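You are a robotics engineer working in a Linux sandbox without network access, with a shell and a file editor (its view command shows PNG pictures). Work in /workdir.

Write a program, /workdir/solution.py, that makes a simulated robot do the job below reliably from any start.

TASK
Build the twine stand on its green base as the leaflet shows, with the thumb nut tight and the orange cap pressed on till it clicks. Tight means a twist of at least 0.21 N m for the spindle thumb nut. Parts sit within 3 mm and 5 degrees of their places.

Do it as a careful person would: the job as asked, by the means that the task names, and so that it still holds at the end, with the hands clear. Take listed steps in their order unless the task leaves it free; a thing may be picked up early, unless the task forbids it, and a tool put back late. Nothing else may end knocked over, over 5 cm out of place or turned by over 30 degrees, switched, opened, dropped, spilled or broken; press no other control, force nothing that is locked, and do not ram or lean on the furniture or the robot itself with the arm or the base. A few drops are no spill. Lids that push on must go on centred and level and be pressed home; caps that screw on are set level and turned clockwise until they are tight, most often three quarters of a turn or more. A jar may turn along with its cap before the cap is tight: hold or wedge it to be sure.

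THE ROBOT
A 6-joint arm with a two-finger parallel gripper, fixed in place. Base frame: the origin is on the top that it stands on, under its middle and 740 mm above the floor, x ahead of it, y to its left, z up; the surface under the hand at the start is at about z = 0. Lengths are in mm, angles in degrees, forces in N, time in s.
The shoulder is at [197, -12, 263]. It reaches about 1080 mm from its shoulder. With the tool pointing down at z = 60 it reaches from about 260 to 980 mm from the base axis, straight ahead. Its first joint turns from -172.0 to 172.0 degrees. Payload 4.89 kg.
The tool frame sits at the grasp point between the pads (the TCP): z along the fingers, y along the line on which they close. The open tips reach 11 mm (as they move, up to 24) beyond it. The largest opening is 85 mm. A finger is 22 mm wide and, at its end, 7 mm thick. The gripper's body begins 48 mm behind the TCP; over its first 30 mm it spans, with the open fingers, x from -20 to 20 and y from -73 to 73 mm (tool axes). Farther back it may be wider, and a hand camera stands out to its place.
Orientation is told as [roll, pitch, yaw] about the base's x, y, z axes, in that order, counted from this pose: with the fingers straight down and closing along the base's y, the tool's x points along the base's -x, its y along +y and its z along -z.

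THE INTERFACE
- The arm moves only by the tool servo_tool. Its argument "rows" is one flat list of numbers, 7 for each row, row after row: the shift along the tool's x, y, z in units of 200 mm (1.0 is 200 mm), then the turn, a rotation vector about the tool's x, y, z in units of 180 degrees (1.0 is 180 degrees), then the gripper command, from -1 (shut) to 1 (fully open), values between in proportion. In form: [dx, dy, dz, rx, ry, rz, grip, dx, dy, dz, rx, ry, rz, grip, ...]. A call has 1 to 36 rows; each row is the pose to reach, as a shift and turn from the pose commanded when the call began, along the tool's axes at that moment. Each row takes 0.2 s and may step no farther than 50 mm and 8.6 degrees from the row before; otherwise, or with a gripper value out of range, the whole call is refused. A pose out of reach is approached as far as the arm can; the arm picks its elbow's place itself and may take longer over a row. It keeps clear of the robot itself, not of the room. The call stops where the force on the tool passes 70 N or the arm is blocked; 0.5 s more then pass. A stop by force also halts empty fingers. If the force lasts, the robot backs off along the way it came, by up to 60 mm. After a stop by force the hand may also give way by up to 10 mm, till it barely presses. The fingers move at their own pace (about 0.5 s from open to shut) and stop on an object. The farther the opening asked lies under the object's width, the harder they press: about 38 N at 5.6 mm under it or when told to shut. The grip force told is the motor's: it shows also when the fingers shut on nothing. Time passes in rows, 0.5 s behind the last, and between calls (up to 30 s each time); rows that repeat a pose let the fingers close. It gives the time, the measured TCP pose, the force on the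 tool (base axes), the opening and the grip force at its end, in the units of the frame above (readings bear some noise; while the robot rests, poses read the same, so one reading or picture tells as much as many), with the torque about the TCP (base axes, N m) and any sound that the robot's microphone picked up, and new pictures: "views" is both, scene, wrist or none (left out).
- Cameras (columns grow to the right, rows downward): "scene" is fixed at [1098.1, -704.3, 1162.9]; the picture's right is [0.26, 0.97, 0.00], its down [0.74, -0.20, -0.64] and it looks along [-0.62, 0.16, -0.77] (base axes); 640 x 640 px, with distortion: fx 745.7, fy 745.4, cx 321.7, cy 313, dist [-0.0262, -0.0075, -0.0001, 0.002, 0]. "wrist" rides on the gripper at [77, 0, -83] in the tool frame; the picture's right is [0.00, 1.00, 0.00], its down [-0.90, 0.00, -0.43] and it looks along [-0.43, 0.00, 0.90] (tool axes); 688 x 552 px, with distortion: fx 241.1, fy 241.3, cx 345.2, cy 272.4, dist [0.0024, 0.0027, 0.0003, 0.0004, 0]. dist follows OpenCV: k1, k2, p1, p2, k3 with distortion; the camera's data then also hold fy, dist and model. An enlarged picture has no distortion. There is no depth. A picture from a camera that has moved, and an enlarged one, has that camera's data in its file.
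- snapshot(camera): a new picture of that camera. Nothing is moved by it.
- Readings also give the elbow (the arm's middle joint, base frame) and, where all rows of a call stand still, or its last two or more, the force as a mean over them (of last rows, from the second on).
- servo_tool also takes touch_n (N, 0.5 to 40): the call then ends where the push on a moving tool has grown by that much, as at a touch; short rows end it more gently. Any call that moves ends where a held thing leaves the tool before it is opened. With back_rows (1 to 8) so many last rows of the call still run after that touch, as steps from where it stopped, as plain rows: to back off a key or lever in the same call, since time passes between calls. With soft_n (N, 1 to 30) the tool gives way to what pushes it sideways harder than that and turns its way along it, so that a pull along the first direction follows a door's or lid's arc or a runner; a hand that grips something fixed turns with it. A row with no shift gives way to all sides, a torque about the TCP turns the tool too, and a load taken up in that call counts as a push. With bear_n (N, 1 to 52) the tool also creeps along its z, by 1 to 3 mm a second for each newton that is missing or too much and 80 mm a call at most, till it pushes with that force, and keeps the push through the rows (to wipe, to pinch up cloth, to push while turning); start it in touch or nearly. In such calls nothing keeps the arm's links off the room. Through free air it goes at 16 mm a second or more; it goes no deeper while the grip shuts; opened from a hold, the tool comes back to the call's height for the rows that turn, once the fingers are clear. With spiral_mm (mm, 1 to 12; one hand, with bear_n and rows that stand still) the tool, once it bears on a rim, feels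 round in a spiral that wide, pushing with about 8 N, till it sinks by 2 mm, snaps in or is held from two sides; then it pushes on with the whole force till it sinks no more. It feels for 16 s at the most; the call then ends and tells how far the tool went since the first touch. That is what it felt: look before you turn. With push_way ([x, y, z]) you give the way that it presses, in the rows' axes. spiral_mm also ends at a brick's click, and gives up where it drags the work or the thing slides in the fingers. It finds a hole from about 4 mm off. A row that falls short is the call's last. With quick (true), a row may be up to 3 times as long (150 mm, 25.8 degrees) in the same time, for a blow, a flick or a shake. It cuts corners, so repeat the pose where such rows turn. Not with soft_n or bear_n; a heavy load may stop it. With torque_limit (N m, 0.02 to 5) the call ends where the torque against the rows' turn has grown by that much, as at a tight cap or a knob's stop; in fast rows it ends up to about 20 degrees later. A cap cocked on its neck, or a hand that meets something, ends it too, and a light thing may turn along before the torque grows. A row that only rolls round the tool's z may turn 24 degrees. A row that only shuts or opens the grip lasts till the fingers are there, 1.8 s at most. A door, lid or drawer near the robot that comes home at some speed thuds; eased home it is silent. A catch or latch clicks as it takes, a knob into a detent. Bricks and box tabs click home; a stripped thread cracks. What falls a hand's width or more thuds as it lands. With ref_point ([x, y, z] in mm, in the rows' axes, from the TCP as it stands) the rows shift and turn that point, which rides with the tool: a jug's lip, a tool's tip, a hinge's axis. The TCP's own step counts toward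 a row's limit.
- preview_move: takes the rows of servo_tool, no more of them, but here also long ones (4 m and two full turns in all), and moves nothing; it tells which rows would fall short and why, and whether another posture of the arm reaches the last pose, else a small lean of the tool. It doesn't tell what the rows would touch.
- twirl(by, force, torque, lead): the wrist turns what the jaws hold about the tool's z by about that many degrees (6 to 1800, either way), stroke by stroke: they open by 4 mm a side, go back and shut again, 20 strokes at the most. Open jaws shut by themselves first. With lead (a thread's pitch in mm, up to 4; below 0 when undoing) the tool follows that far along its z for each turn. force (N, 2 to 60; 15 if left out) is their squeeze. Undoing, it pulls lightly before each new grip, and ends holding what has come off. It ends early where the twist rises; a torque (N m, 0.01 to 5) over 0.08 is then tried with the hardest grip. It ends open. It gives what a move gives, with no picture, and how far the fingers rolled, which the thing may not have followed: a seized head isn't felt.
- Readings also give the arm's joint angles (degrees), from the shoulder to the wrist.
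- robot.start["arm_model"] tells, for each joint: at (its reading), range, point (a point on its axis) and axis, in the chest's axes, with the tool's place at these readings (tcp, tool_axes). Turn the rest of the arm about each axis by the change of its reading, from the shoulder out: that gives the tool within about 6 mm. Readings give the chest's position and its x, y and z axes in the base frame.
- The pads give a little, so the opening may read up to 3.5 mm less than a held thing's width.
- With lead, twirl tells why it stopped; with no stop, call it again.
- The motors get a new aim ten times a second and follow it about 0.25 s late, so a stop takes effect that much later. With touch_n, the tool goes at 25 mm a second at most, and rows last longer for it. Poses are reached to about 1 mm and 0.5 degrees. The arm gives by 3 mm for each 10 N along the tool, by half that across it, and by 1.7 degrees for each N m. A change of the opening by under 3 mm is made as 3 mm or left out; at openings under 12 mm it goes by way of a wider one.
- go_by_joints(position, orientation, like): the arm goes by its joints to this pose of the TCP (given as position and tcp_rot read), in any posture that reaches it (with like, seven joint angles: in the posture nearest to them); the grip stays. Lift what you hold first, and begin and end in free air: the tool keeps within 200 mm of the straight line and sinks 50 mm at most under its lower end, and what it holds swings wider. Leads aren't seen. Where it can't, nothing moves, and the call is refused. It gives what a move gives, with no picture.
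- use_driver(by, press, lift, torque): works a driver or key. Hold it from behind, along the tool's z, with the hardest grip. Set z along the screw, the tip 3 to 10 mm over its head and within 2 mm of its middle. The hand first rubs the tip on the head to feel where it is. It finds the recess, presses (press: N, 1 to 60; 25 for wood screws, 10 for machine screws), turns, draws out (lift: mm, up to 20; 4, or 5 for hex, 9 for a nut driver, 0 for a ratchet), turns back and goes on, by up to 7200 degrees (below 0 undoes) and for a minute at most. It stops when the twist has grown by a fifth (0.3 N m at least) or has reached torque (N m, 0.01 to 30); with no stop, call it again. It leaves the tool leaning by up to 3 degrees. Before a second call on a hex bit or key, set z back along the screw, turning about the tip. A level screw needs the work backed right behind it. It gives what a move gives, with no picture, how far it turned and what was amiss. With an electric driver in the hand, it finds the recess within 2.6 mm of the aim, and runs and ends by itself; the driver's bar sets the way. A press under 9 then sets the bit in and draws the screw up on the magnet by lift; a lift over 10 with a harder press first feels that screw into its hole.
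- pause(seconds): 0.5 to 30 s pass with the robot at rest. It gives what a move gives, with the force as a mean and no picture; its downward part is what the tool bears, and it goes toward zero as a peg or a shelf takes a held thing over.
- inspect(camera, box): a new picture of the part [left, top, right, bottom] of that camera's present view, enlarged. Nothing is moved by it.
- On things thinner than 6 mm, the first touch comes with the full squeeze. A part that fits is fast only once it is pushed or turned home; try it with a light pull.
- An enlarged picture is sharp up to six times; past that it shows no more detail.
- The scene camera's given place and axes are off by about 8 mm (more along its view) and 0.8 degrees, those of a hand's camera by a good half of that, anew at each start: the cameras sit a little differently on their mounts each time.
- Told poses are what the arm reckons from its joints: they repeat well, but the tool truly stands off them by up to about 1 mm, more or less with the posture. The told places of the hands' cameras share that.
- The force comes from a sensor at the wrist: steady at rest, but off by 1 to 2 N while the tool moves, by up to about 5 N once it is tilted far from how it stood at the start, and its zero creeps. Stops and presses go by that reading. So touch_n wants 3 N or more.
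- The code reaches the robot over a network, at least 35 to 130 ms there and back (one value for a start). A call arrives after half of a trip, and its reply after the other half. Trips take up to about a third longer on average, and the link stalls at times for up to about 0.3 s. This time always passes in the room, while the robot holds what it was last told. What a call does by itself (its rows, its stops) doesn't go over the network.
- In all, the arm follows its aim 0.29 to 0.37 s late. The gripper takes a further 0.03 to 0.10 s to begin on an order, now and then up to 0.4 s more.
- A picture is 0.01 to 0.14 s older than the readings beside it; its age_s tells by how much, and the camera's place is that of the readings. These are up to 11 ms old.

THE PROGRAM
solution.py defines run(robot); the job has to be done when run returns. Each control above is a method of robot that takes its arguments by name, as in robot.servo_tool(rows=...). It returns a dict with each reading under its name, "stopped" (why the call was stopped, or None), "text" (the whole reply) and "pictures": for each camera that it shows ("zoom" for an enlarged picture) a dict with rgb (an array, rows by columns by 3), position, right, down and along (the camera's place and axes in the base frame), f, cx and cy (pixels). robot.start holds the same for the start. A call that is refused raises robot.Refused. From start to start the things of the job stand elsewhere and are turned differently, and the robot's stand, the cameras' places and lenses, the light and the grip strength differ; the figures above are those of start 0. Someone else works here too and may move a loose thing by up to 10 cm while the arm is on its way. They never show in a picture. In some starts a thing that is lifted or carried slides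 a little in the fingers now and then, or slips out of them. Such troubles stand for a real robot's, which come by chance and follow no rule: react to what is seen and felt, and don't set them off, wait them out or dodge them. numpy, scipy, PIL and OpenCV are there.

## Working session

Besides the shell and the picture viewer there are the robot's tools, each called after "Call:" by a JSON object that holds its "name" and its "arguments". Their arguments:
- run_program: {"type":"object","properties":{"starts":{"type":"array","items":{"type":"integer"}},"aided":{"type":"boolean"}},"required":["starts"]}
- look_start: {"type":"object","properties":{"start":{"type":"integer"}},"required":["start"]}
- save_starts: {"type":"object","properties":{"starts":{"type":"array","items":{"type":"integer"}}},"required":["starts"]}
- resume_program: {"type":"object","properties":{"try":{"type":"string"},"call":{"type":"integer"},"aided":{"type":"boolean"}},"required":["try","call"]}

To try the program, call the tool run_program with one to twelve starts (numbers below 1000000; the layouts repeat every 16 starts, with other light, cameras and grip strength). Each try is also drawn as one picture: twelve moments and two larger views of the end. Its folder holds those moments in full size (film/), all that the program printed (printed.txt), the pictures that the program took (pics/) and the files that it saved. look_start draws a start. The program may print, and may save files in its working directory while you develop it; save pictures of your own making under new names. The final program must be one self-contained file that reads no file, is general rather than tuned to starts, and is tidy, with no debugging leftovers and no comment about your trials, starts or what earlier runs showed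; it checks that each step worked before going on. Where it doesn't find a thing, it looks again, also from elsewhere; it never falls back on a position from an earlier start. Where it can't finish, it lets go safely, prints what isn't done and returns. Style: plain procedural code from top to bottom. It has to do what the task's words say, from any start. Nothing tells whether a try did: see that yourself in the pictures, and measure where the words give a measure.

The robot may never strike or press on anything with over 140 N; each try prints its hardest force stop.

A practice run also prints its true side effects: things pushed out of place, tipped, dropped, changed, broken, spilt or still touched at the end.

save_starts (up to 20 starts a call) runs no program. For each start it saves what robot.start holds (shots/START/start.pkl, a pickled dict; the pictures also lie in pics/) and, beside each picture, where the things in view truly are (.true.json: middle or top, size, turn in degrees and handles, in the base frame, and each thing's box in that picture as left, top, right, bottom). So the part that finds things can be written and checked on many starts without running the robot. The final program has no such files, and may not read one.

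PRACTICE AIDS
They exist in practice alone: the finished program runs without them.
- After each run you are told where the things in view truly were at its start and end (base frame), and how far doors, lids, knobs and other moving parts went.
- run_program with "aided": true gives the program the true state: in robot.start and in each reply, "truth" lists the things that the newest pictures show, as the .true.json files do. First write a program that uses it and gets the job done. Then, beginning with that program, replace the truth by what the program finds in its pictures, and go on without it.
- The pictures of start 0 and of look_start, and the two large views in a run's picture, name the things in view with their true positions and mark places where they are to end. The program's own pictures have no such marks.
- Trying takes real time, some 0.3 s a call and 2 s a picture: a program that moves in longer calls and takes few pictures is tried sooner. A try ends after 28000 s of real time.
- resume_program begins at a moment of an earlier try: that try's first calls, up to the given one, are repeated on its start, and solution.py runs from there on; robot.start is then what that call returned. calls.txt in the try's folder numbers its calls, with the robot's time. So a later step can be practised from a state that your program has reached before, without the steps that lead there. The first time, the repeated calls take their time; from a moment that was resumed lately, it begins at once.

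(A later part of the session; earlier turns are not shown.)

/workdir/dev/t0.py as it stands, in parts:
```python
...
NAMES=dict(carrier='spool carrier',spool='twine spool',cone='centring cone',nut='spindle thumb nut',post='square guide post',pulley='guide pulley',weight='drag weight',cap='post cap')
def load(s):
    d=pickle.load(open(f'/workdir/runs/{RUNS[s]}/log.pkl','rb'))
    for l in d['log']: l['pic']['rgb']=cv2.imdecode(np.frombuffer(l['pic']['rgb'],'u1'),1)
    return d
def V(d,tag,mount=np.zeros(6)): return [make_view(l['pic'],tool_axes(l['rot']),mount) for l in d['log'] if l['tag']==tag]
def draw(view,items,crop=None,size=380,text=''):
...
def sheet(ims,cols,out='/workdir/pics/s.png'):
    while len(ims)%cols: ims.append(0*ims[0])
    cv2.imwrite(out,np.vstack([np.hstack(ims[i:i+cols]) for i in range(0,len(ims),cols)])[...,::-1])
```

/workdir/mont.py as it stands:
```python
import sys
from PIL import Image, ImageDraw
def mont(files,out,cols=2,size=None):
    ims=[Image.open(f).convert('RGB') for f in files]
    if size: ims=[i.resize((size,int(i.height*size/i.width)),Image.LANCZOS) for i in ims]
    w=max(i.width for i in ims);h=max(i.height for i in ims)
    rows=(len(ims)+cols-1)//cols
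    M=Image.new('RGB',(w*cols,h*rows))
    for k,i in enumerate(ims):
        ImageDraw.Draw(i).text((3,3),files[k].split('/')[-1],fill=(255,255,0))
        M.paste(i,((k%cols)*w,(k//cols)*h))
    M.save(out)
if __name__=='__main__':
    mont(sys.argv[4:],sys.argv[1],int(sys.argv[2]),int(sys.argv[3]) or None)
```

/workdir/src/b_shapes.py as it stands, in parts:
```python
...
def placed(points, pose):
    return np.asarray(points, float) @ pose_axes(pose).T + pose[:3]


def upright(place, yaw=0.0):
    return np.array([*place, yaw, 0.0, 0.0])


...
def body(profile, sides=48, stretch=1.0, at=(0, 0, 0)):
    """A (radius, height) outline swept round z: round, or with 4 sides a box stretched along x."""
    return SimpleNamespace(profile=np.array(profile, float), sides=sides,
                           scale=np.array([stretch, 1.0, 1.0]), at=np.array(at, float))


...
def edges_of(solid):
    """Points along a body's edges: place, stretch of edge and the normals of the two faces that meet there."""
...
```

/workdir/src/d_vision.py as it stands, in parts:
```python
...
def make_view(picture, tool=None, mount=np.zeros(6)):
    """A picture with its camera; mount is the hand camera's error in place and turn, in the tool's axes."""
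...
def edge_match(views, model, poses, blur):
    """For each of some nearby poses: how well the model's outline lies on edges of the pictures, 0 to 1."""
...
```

View /workdir/pics/s.png

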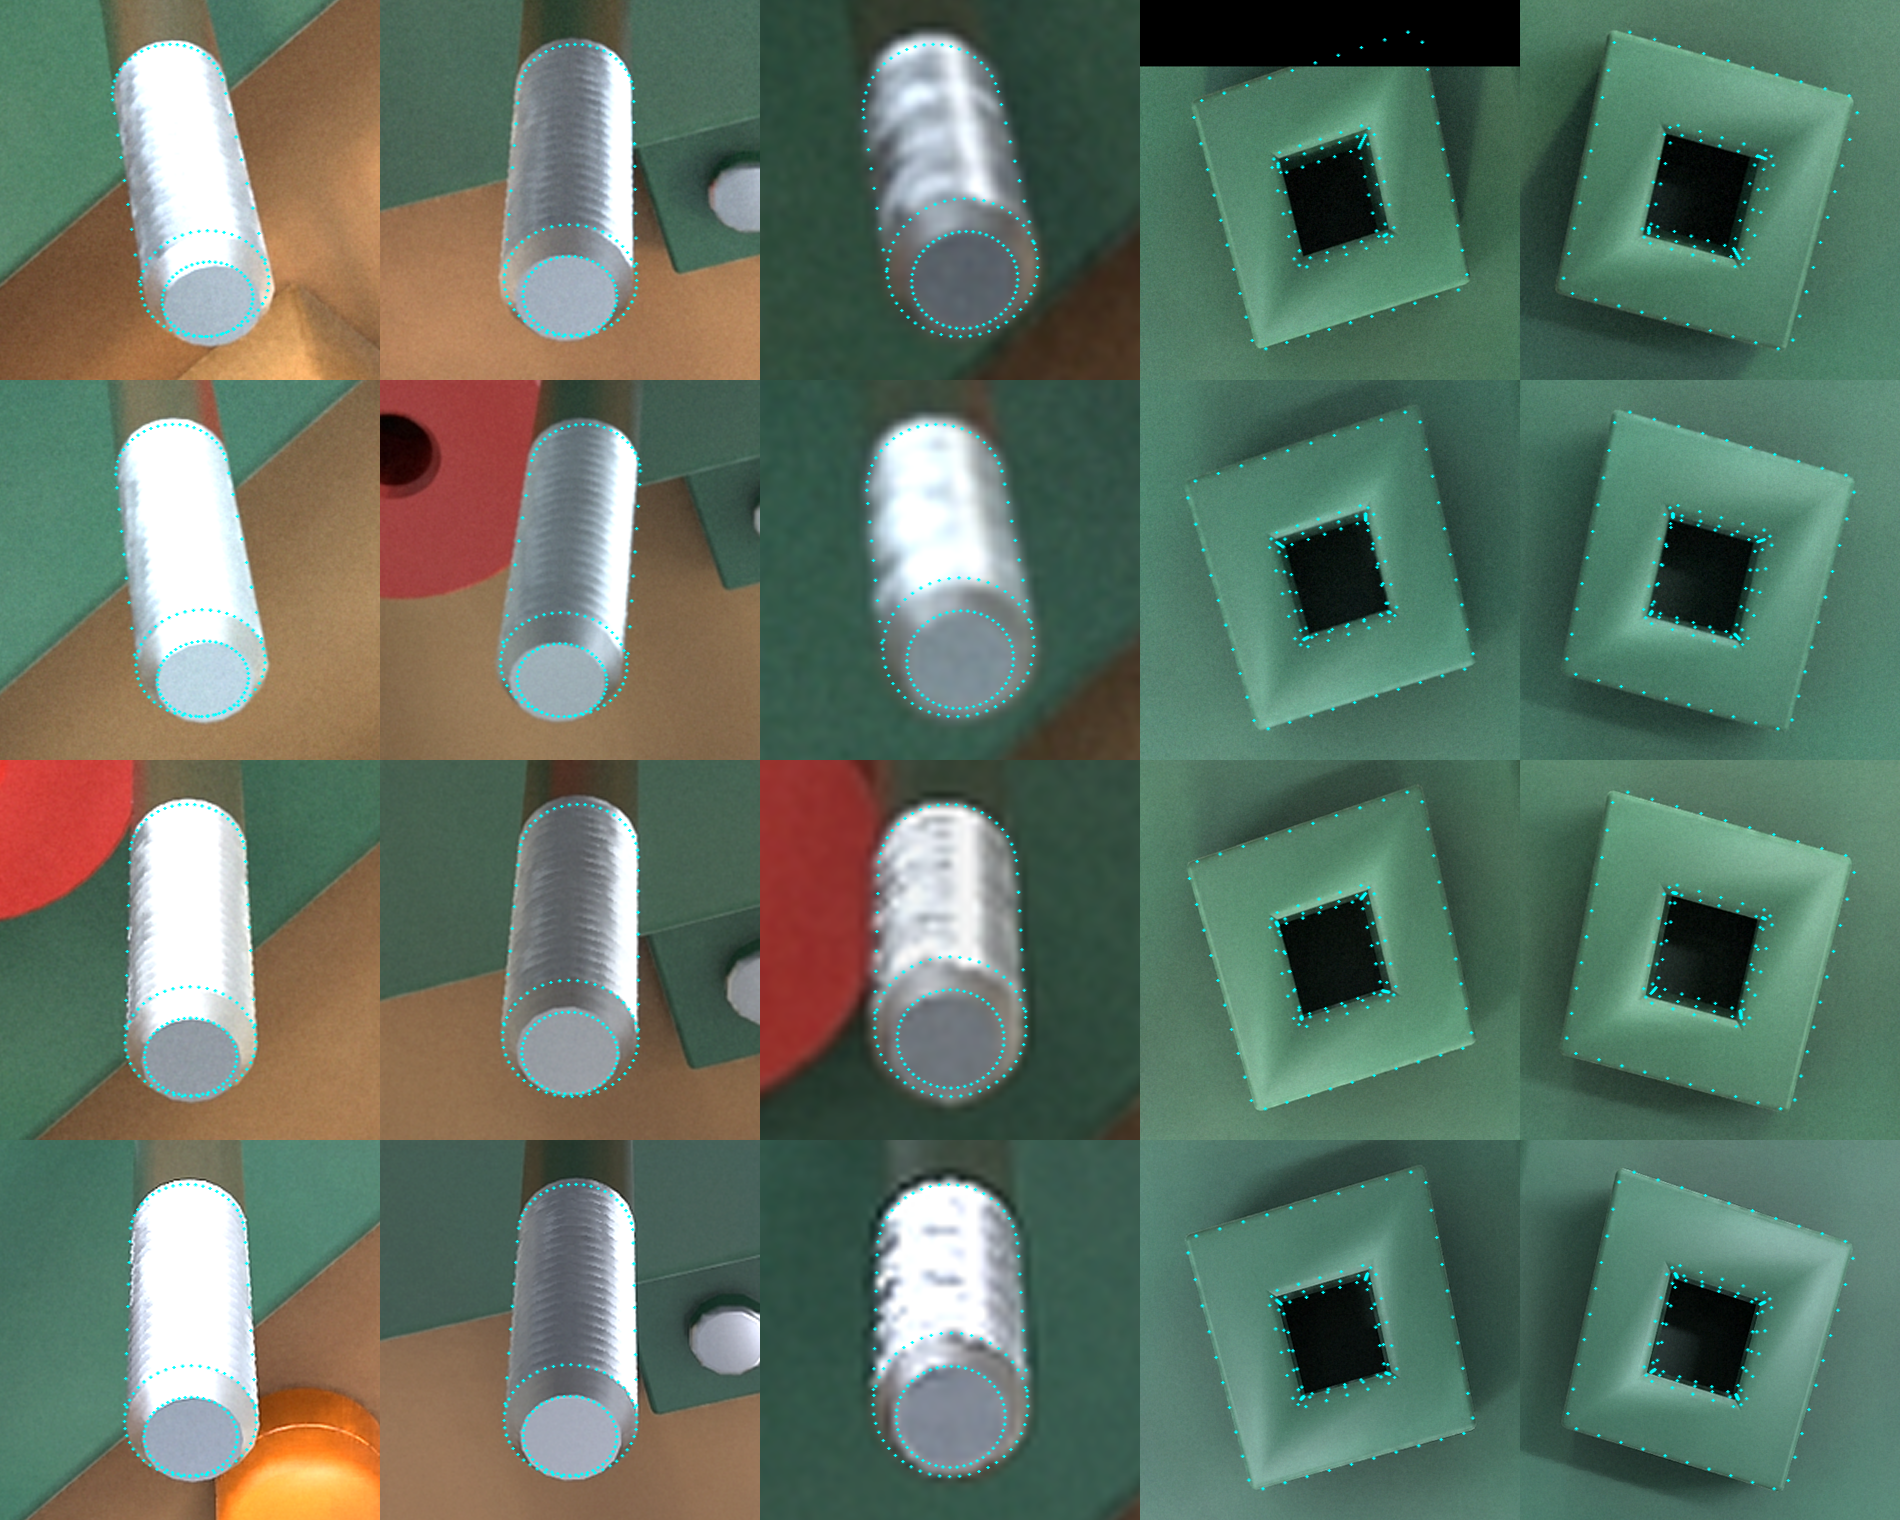

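```bash
cd /workdir; cat > dev/t2.py <<'E'
exec(open('/workdir/dev/t0.py').read())
CAL=pickle.load(open('/workdir/dev/cal.pkl','rb'))
ims=[]
for s in [int(a) for a in sys.argv[1:]]:
    d=load(s); mount=CAL[s][0]
    for n,full in NAMES.items():
        if full not in d['truth']: continue
        T=d['truth'][full]; z0=T['foot_top_z'][0]
        if T['tilt']>5: continue
        v=V(d,'slant '+full,mount); w=V(d,'nadir '+full,mount)
        p,m=fit(v+w,MODELS[n],upright([*T['centre'][:2],z0],T['yaw']),[1,1,1,2*(n=='post'),0,0])
        print(s,n,p[:3]-[*T['centre'][:2],z0],round(m,2))
        ims.append(draw(v[0],[(MODELS[n],p)],1.25,470,n))
sheet(ims,4)
E
python3 dev/t2.py 24 4
```

```text
24 carrier [ 0.39  0.16 -1.89] 0.56
24 spool [-0.48 -0.3   0.17] 0.38
24 cone [ 0.05 -0.42 -0.17] 0.67
24 nut [-0.05  0.01 -1.11] 0.59
24 post [ 0.35 -0.99 -0.79] 0.55
24 pulley [ 0.07 -0.65 -0.26] 0.82
24 weight [ 0.58 -0.31 -1.01] 0.64
24 cap [0.38 0.07 2.17] 0.51
4 carrier [ 0.75 -0.85 -0.27] 0.56
4 spool [ 0.5  -0.09  1.36] 0.41
4 cone [ 1.11 -0.49 -0.12] 0.64
4 nut [ 1.18 -0.21 -0.59] 0.59
4 post [ 0.55 -1.09  1.62] 0.56
4 pulley [ 0.73 -0.99  1.1 ] 0.81
4 weight [ 1.14 -1.33 -0.63] 0.65
4 cap [ 1.8  -0.5   2.59] 0.46
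```

View /workdir/pics/s.png

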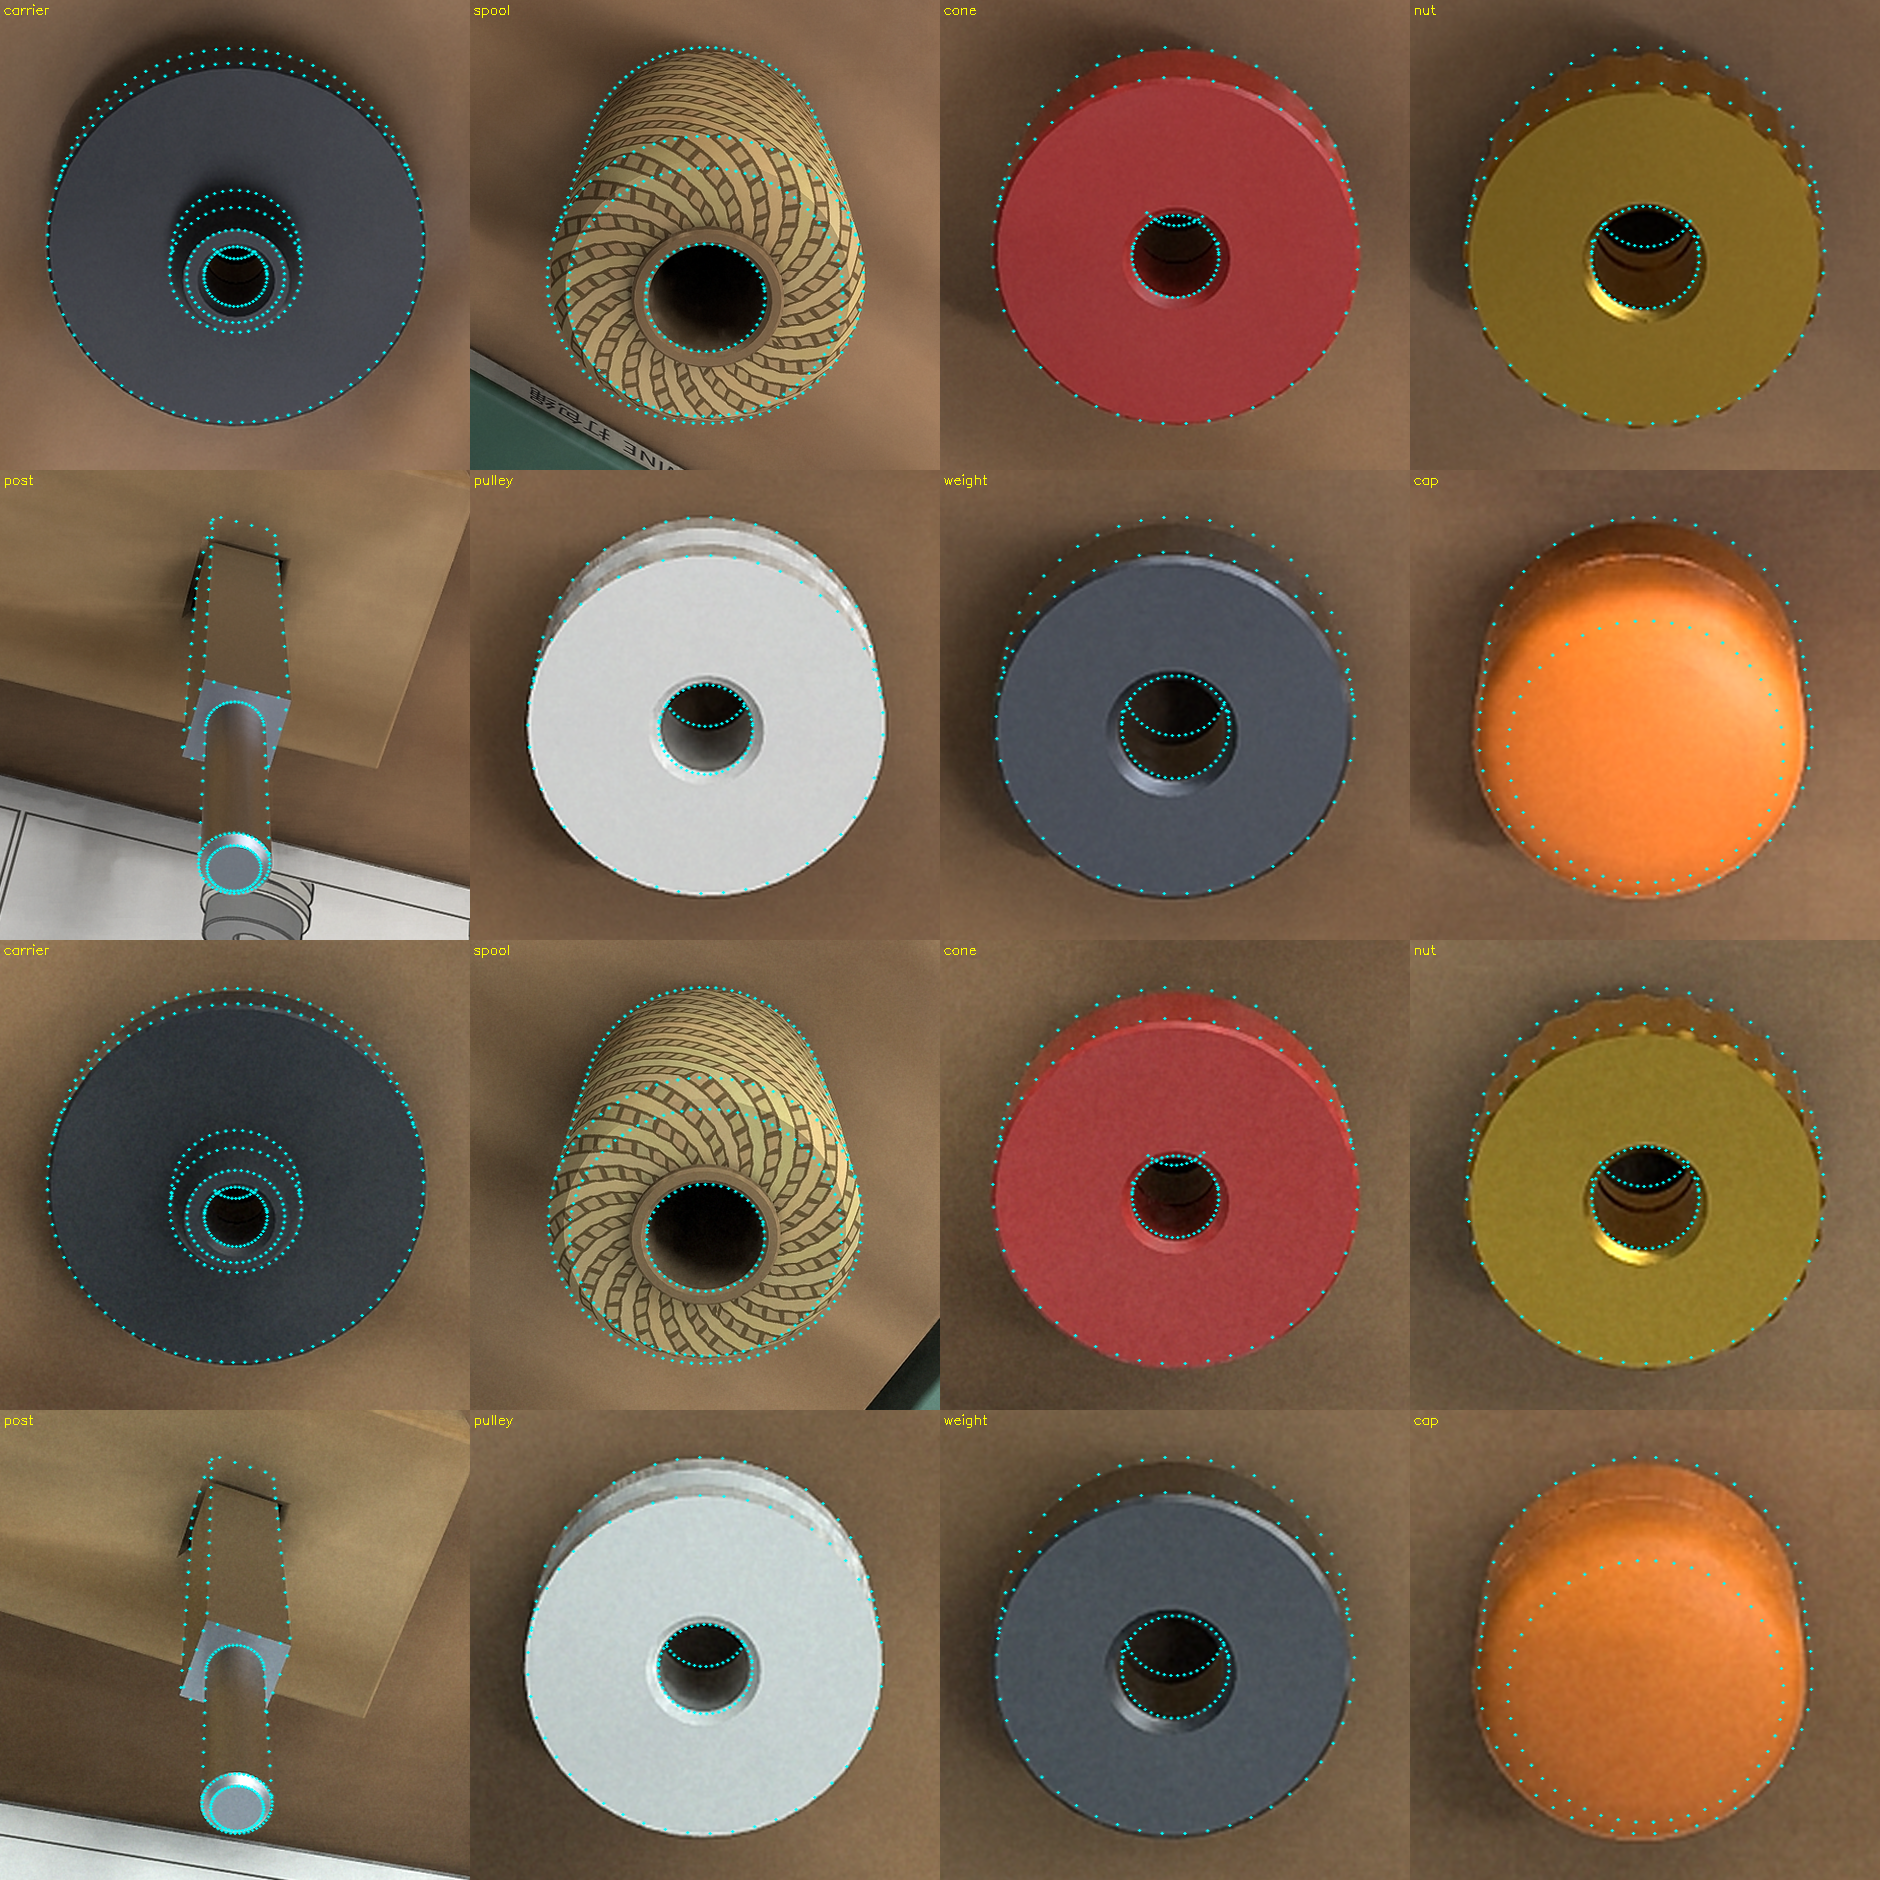

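```bash
cd /workdir; cat > dev/t3.py <<'E'
exec(open('/workdir/dev/t0.py').read())
ims=[];H={}
for r in ('006','009'):
    for l in pickle.load(open(f'/workdir/runs/{r}_start3/log.pkl','rb')):
        if l['tag'].startswith('hand'):
            print(r,l['tag'],l['p'],l['pic']['f']); H[l['tag'][4:]]=l
            ims.append(cv2.resize(np.clip(l['pic']['rgb']*1.5,0,255).astype('u1'),(628,500)))
sheet(ims,3); pickle.dump(H,open('/workdir/dev/hand.pkl','wb'))
E
python3 dev/t3.py; cat dev/e3.py dev/e5.py | grep -n pick
```

```text
006 handcarrier [781.1   9.6 215.4] 827.3
006 handspool [688.  -34.2 214.9] 827.3
006 handcone [ 850.1 -250.3  215.3] 827.3
006 handnut [ 450.6 -173.2  214.9] 827.3
009 handpost [ 686.2 -293.1  214.8] 633.8
009 handpulley [ 412.  -429.2  210. ] 827.3
009 handweight [ 782.2 -338.6  215.8] 827.3
009 handcap [ 455.2 -244.3  214.7] 827.3
6:    z=pick(T['spool carrier'],56,1.5,tag='carrier')
12:    z=pick(T['twine spool'],54,46,tag='spool')
25:    z=pick(T['spindle thumb nut'],30,5,tag='nut')
50:    z=pick(T['pulley'],34,1.5,tag='pulley')
54:    z=pick(T['weight'],30,2,yaw=0,tag='weight')
58:    z=pick(T['cap'],22,3,yaw=0,tag='cap')
```

View /workdir/pics/s.png

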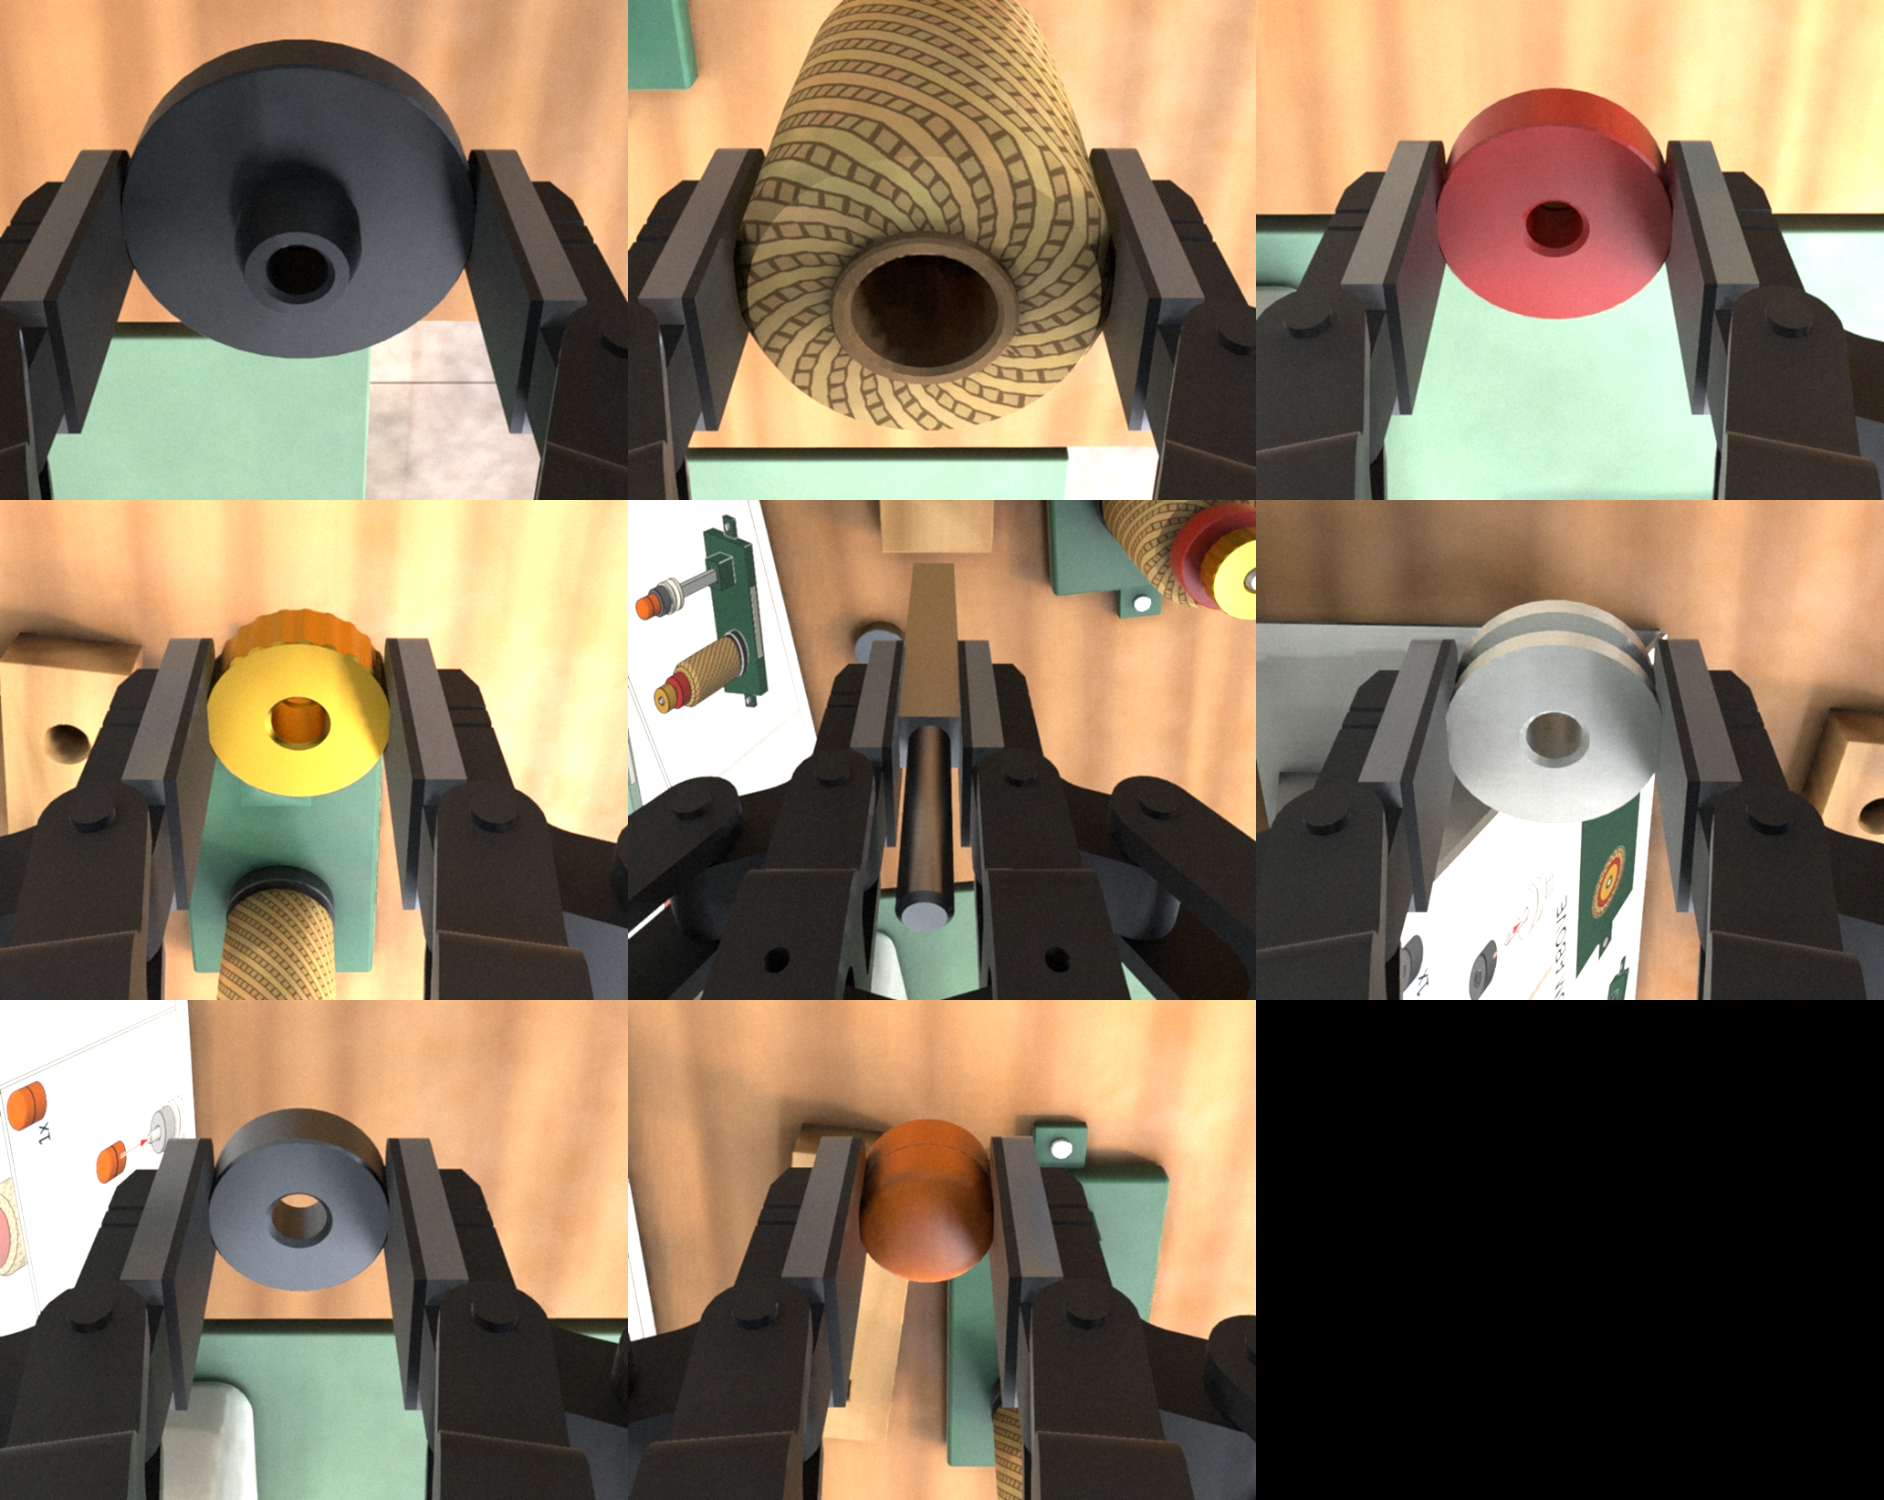

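```bash
cd /workdir; cat > dev/t4.py <<'E'
exec(open('/workdir/dev/t0.py').read())
CAL=pickle.load(open('/workdir/dev/cal.pkl','rb')); H=pickle.load(open('/workdir/dev/hand.pkl','rb'))
def quick(*b): return SimpleNamespace(bodies=b,edges=np.concatenate([edges_of(x) for x in b]))
PAR={
'carrier':(dict(b=4.4,c=.8,R=28,t=9,rb=9.5,h=17,rt=7.3,H=21),lambda b,c,R,t,rb,h,rt,H:quick(body([(b,0),(R,0),(R,t),(rb,t),(rb,h),(rt,H),(b+c,H),(b,H-c)]))),
'spool':(dict(b=10,c=.6,R=26.7,k=12.5,z1=3,r1=25,z2=68,r2=23.5,z3=72,H=74),lambda b,c,R,k,z1,r1,z2,r2,z3,H:quick(body([(b,0),(r1,z1*.3),(R,z1+2),(R,z2),(r2,z3),(k,z3+.5),(k,H),(b+c,H),(b,H-c)]))),
'cone':(dict(b=4.4,c=.9,R=18.9,t=11,H=23),lambda b,c,R,t,H:quick(body([(b,0),(7,0),(12,t),(R,t),(R,H),(b+c,H),(b,H-c)]))),
'nut':(dict(b=4.3,c=.8,R=14.7,t=5,r=14.3,H=16),lambda b,c,R,t,r,H:quick(body([(b,0),(9,0),(9,t),(R,t),(r,H),(b+c,H),(b,H-c)]))),
'pulley':(dict(b=4.3,c=.8,R=17,t=3,g=13,H=14),lambda b,c,R,t,g,H:quick(body([(b,0),(R,0),(R,t),(g,H/2),(R,H-t),(R,H),(b+c,H),(b,H-c)]))),
'weight':(dict(b=4.4,c=.8,R=14.8,H=11,z=.3),lambda b,c,R,H,z:quick(body([(b,z),(R,z),(R,H),(b+c,H),(b,H-c)]))),
'cap':(dict(R=11,z=.3,h=15,r=9,z2=17.3,s=7),lambda R,z,h,r,z2,s:quick(body([(0,z),(R,z),(R,s),(R-.3,s+.2),(R,s+.4),(R,h),(R-.5,h+.5*(z2-h)),(r,z2),(r-3,18),(0,18)]))),
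'post':(dict(a=12,s=75,r=4,t=3,c=1.2,H=110,z=20),lambda a,s,r,t,c,H,z:quick(box(a,a,z,s),body([(0,s),(r,s),(r,H-c),(t,H),(0,H)]))),
'tip':(dict(L=25,r=4,c=1.6,t=2.8),lambda L,r,c,t:quick(body([(0,-L),(r,-L),(r,-c),(t,0),(0,0)]))),
'socket':(dict(o=16,h=6.3,c=1,d=1),lambda o,h,c,d:quick(body([(h,-20),(o,-20),(o,0),(h+c,0),(h,-d)],4))),
}
TIPZ=dict(carrier=1.5+20.2,spool=46+20.6,cone=12+23,nut=5+23.6,pulley=1.5+23.3,weight=2+23.6,cap=3+24.1,post=76)
D={s:load(s) for s in (24,4,13,14,1,5,15,0)}
for n in sys.argv[1:]:
    par,mk=PAR[n]; par=dict(par); obs=[]
    for s,d in D.items():
        mount,b,st=CAL[s]
        if n=='tip':
            for v in V(d,'tip',mount): obs.append([[v],upright(b[:3]+st[10:]+[0,0,128]),[1,1,0,0,0,0]])
        elif n=='socket':
            for v in V(d,'socket',mount): obs.append([[v],upright(placed([-102,0,34],b),b[3]),[1,1,0,1,0,0]])
        else:
            T=d['truth'].get(NAMES[n])
            if not T or T['tilt']>5: continue
            for tag in ('slant ','nadir '):
                obs.append([V(d,tag+NAMES[n],mount),upright([*T['centre'][:2],T['foot_top_z'][0]],T['yaw']),[1,1,0,2*(n=='post'),0,0]])
    wt=[1]*len(obs)
    if n in H:
        l=H[n]; v=make_view(l['pic'],l['R'],np.array([2.1,1.1,.6,-.11,.18,.05]))
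        obs.append([[v],upright(l['p']-[0,0,TIPZ[n]]),[1,1,1,0,0,0]]); wt.append(4*(n!='post'))
    for rnd in range(4):
        m=mk(**par)
        for o in obs: o[1],_=fit(o[0],m,o[1],np.array(o[2])*(1 if rnd==0 else .25),(3,1.5) if rnd==0 else (1.5,))
        def score(p):
            m=mk(**p); g=np.array([[0,0],[.12,0],[-.12,0],[0,.12],[0,-.12]]); 
            return sum(w*edge_match(o[0],m,o[1]+np.c_[g,np.zeros((5,4))],1.5).max() for o,w in zip(obs,wt))/sum(wt)
        for k in par:
            best=score(par); v0=par[k]
            for dlt in ((-1,-.5,-.2,.2,.5,1) if rnd<2 else (-.25,-.1,.1,.25)):
                if k in 'cd' and v0+dlt<.3: continue
                sc=score({**par,k:v0+dlt})
                if sc>best: best,par[k]=sc,round(v0+dlt,2)
        print(n,rnd,round(best,3),par,flush=True)
    m=mk(**par)
    if n in H: print('   in hand',obs[-1][1][:3]-H[n]['p']+[0,0,TIPZ[n]])
    sheet([draw(o[0][0],[(m,o[1])],1.2,470,n) for o in (obs[0],obs[-1])],2,f'/workdir/pics/d_{n}.png')
E
export OMP_NUM_THREADS=1; (python3 dev/t4.py tip socket carrier cone cap > /tmp/a.txt 2>&1 &  python3 dev/t4.py spool nut pulley weight post > /tmp/b.txt 2>&1; wait); cat /tmp/a.txt /tmp/b.txt; python3 mont.py pics/s.png 2 0 pics/d_*.png
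```

```text
tip 0 0.702 {'L': 26, 'r': 4, 'c': 1.8, 't': 3.0}
tip 1 0.707 {'L': 26.2, 'r': 4, 'c': 2.3, 't': 3.0}
tip 2 0.709 {'L': 26.2, 'r': 4, 'c': 2.4, 't': 3.0}
tip 3 0.709 {'L': 26.2, 'r': 4, 'c': 2.4, 't': 3.0}
socket 0 0.686 {'o': 16.2, 'h': 6.3, 'c': 1.5, 'd': 0.5}
socket 1 0.697 {'o': 16.2, 'h': 6.3, 'c': 1.5, 'd': 0.3}
socket 2 0.697 {'o': 16.2, 'h': 6.3, 'c': 1.5, 'd': 0.3}
socket 3 0.697 {'o': 16.2, 'h': 6.3, 'c': 1.5, 'd': 0.3}
carrier 0 0.61 {'b': 4.4, 'c': 0.8, 'R': 28, 't': 9.5, 'rb': 9.5, 'h': 16, 'rt': 7.5, 'H': 20.8}
carrier 1 0.612 {'b': 4.4, 'c': 0.8, 'R': 28, 't': 9.5, 'rb': 9.7, 'h': 15.5, 'rt': 7.5, 'H': 20.8}
carrier 2 0.613 {'b': 4.5, 'c': 0.7, 'R': 28, 't': 9.4, 'rb': 9.7, 'h': 15.5, 'rt': 7.5, 'H': 20.8}
carrier 3 0.613 {'b': 4.5, 'c': 0.7, 'R': 28, 't': 9.4, 'rb': 9.7, 'h': 15.5, 'rt': 7.5, 'H': 20.8}
   in hand [-6.21 -1.2  -2.22]
cone 0 0.593 {'b': 3.9, 'c': 0.7, 'R': 18.9, 't': 11.2, 'H': 22.8}
cone 1 0.599 {'b': 4.1, 'c': 0.5, 'R': 18.9, 't': 11.4, 'H': 23.0}
cone 2 0.6 {'b': 4.2, 'c': 0.4, 'R': 18.9, 't': 11.4, 'H': 23.1}
cone 3 0.602 {'b': 4.3, 'c': 0.3, 'R': 18.9, 't': 11.4, 'H': 23.1}
   in hand [-3.19 -1.24  4.41]
cap 0 0.559 {'R': 11, 'z': 0.8, 'h': 15.2, 'r': 9, 'z2': 17.3, 's': 6.5}
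cap 1 0.562 {'R': 11, 'z': 0.8, 'h': 15.2, 'r': 9, 'z2': 17.3, 's': 6.5}
cap 2 0.562 {'R': 11, 'z': 0.8, 'h': 15.3, 'r': 9, 'z2': 17.3, 's': 6.4}
cap 3 0.562 {'R': 11, 'z': 0.8, 'h': 15.3, 'r': 9, 'z2': 17.3, 's': 6.4}
   in hand [-3.6  0.   1.7]
spool 0 0.464 {'b': 9.8, 'c': 0.4, 'R': 26.9, 'k': 12.5, 'z1': 4, 'r1': 25, 'z2': 67, 'r2': 24.5, 'z3': 72.2, 'H': 73.8}
spool 1 0.486 {'b': 10.0, 'c': 0.4, 'R': 27.4, 'k': 12.5, 'z1': 5, 'r1': 25, 'z2': 66.5, 'r2': 24.3, 'z3': 72.7, 'H': 73.8}
spool 2 0.495 {'b': 9.9, 'c': 0.3, 'R': 27.4, 'k': 12.5, 'z1': 5.25, 'r1': 25, 'z2': 66.75, 'r2': 24.2, 'z3': 72.7, 'H': 73.8}
spool 3 0.496 {'b': 9.9, 'c': 0.3, 'R': 27.4, 'k': 12.5, 'z1': 5.25, 'r1': 25, 'z2': 67.0, 'r2': 24.2, 'z3': 72.7, 'H': 73.8}
   in hand [-0.66  0.59 -8.42]
nut 0 0.548 {'b': 4.5, 'c': 0.3, 'R': 14.5, 't': 4, 'r': 14.5, 'H': 16}
nut 1 0.554 {'b': 4.3, 'c': 0.3, 'R': 14.5, 't': 3, 'r': 14.5, 'H': 16.2}
nut 2 0.557 {'b': 4.3, 'c': 0.3, 'R': 14.4, 't': 2.75, 'r': 14.5, 'H': 16.2}
nut 3 0.557 {'b': 4.3, 'c': 0.3, 'R': 14.4, 't': 2.5, 'r': 14.5, 'H': 16.1}
   in hand [-2.89 -2.32  4.8 ]
pulley 0 0.748 {'b': 4.1, 'c': 0.3, 'R': 17.2, 't': 4, 'g': 12, 'H': 14}
pulley 1 0.759 {'b': 4.3, 'c': 0.3, 'R': 17.2, 't': 4, 'g': 12, 'H': 14}
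pulley 2 0.76 {'b': 4.3, 'c': 0.3, 'R': 17.2, 't': 4, 'g': 12, 'H': 14}
pulley 3 0.76 {'b': 4.3, 'c': 0.3, 'R': 17.2, 't': 4, 'g': 12, 'H': 14}
   in hand [-4.68 -1.21 -2.87]
weight 0 0.598 {'b': 4.4, 'c': 0.3, 'R': 14.8, 'H': 10.8, 'z': 0.5}
weight 1 0.6 {'b': 4.6, 'c': 0.3, 'R': 14.8, 'H': 10.8, 'z': 0.3}
weight 2 0.601 {'b': 4.6, 'c': 0.3, 'R': 14.8, 'H': 10.8, 'z': 0.3}
weight 3 0.601 {'b': 4.6, 'c': 0.3, 'R': 14.8, 'H': 10.8, 'z': 0.3}
   in hand [ 5.94 -1.35 -3.81]
post 0 0.627 {'a': 12.2, 's': 74.8, 'r': 4, 't': 2, 'c': 1.0, 'H': 110.2, 'z': 19}
post 1 0.637 {'a': 12.2, 's': 75.0, 'r': 4, 't': 2, 'c': 1.0, 'H': 110.2, 'z': 18}
post 2 0.64 {'a': 12.2, 's': 75.1, 'r': 4.1, 't': 2, 'c': 1.0, 'H': 110.2, 'z': 17.75}
post 3 0.641 {'a': 12.2, 's': 75.1, 'r': 4.1, 't': 2, 'c': 1.0, 'H': 110.2, 'z': 17.5}
   in hand [-6.16 -0.56 -3.15]
```

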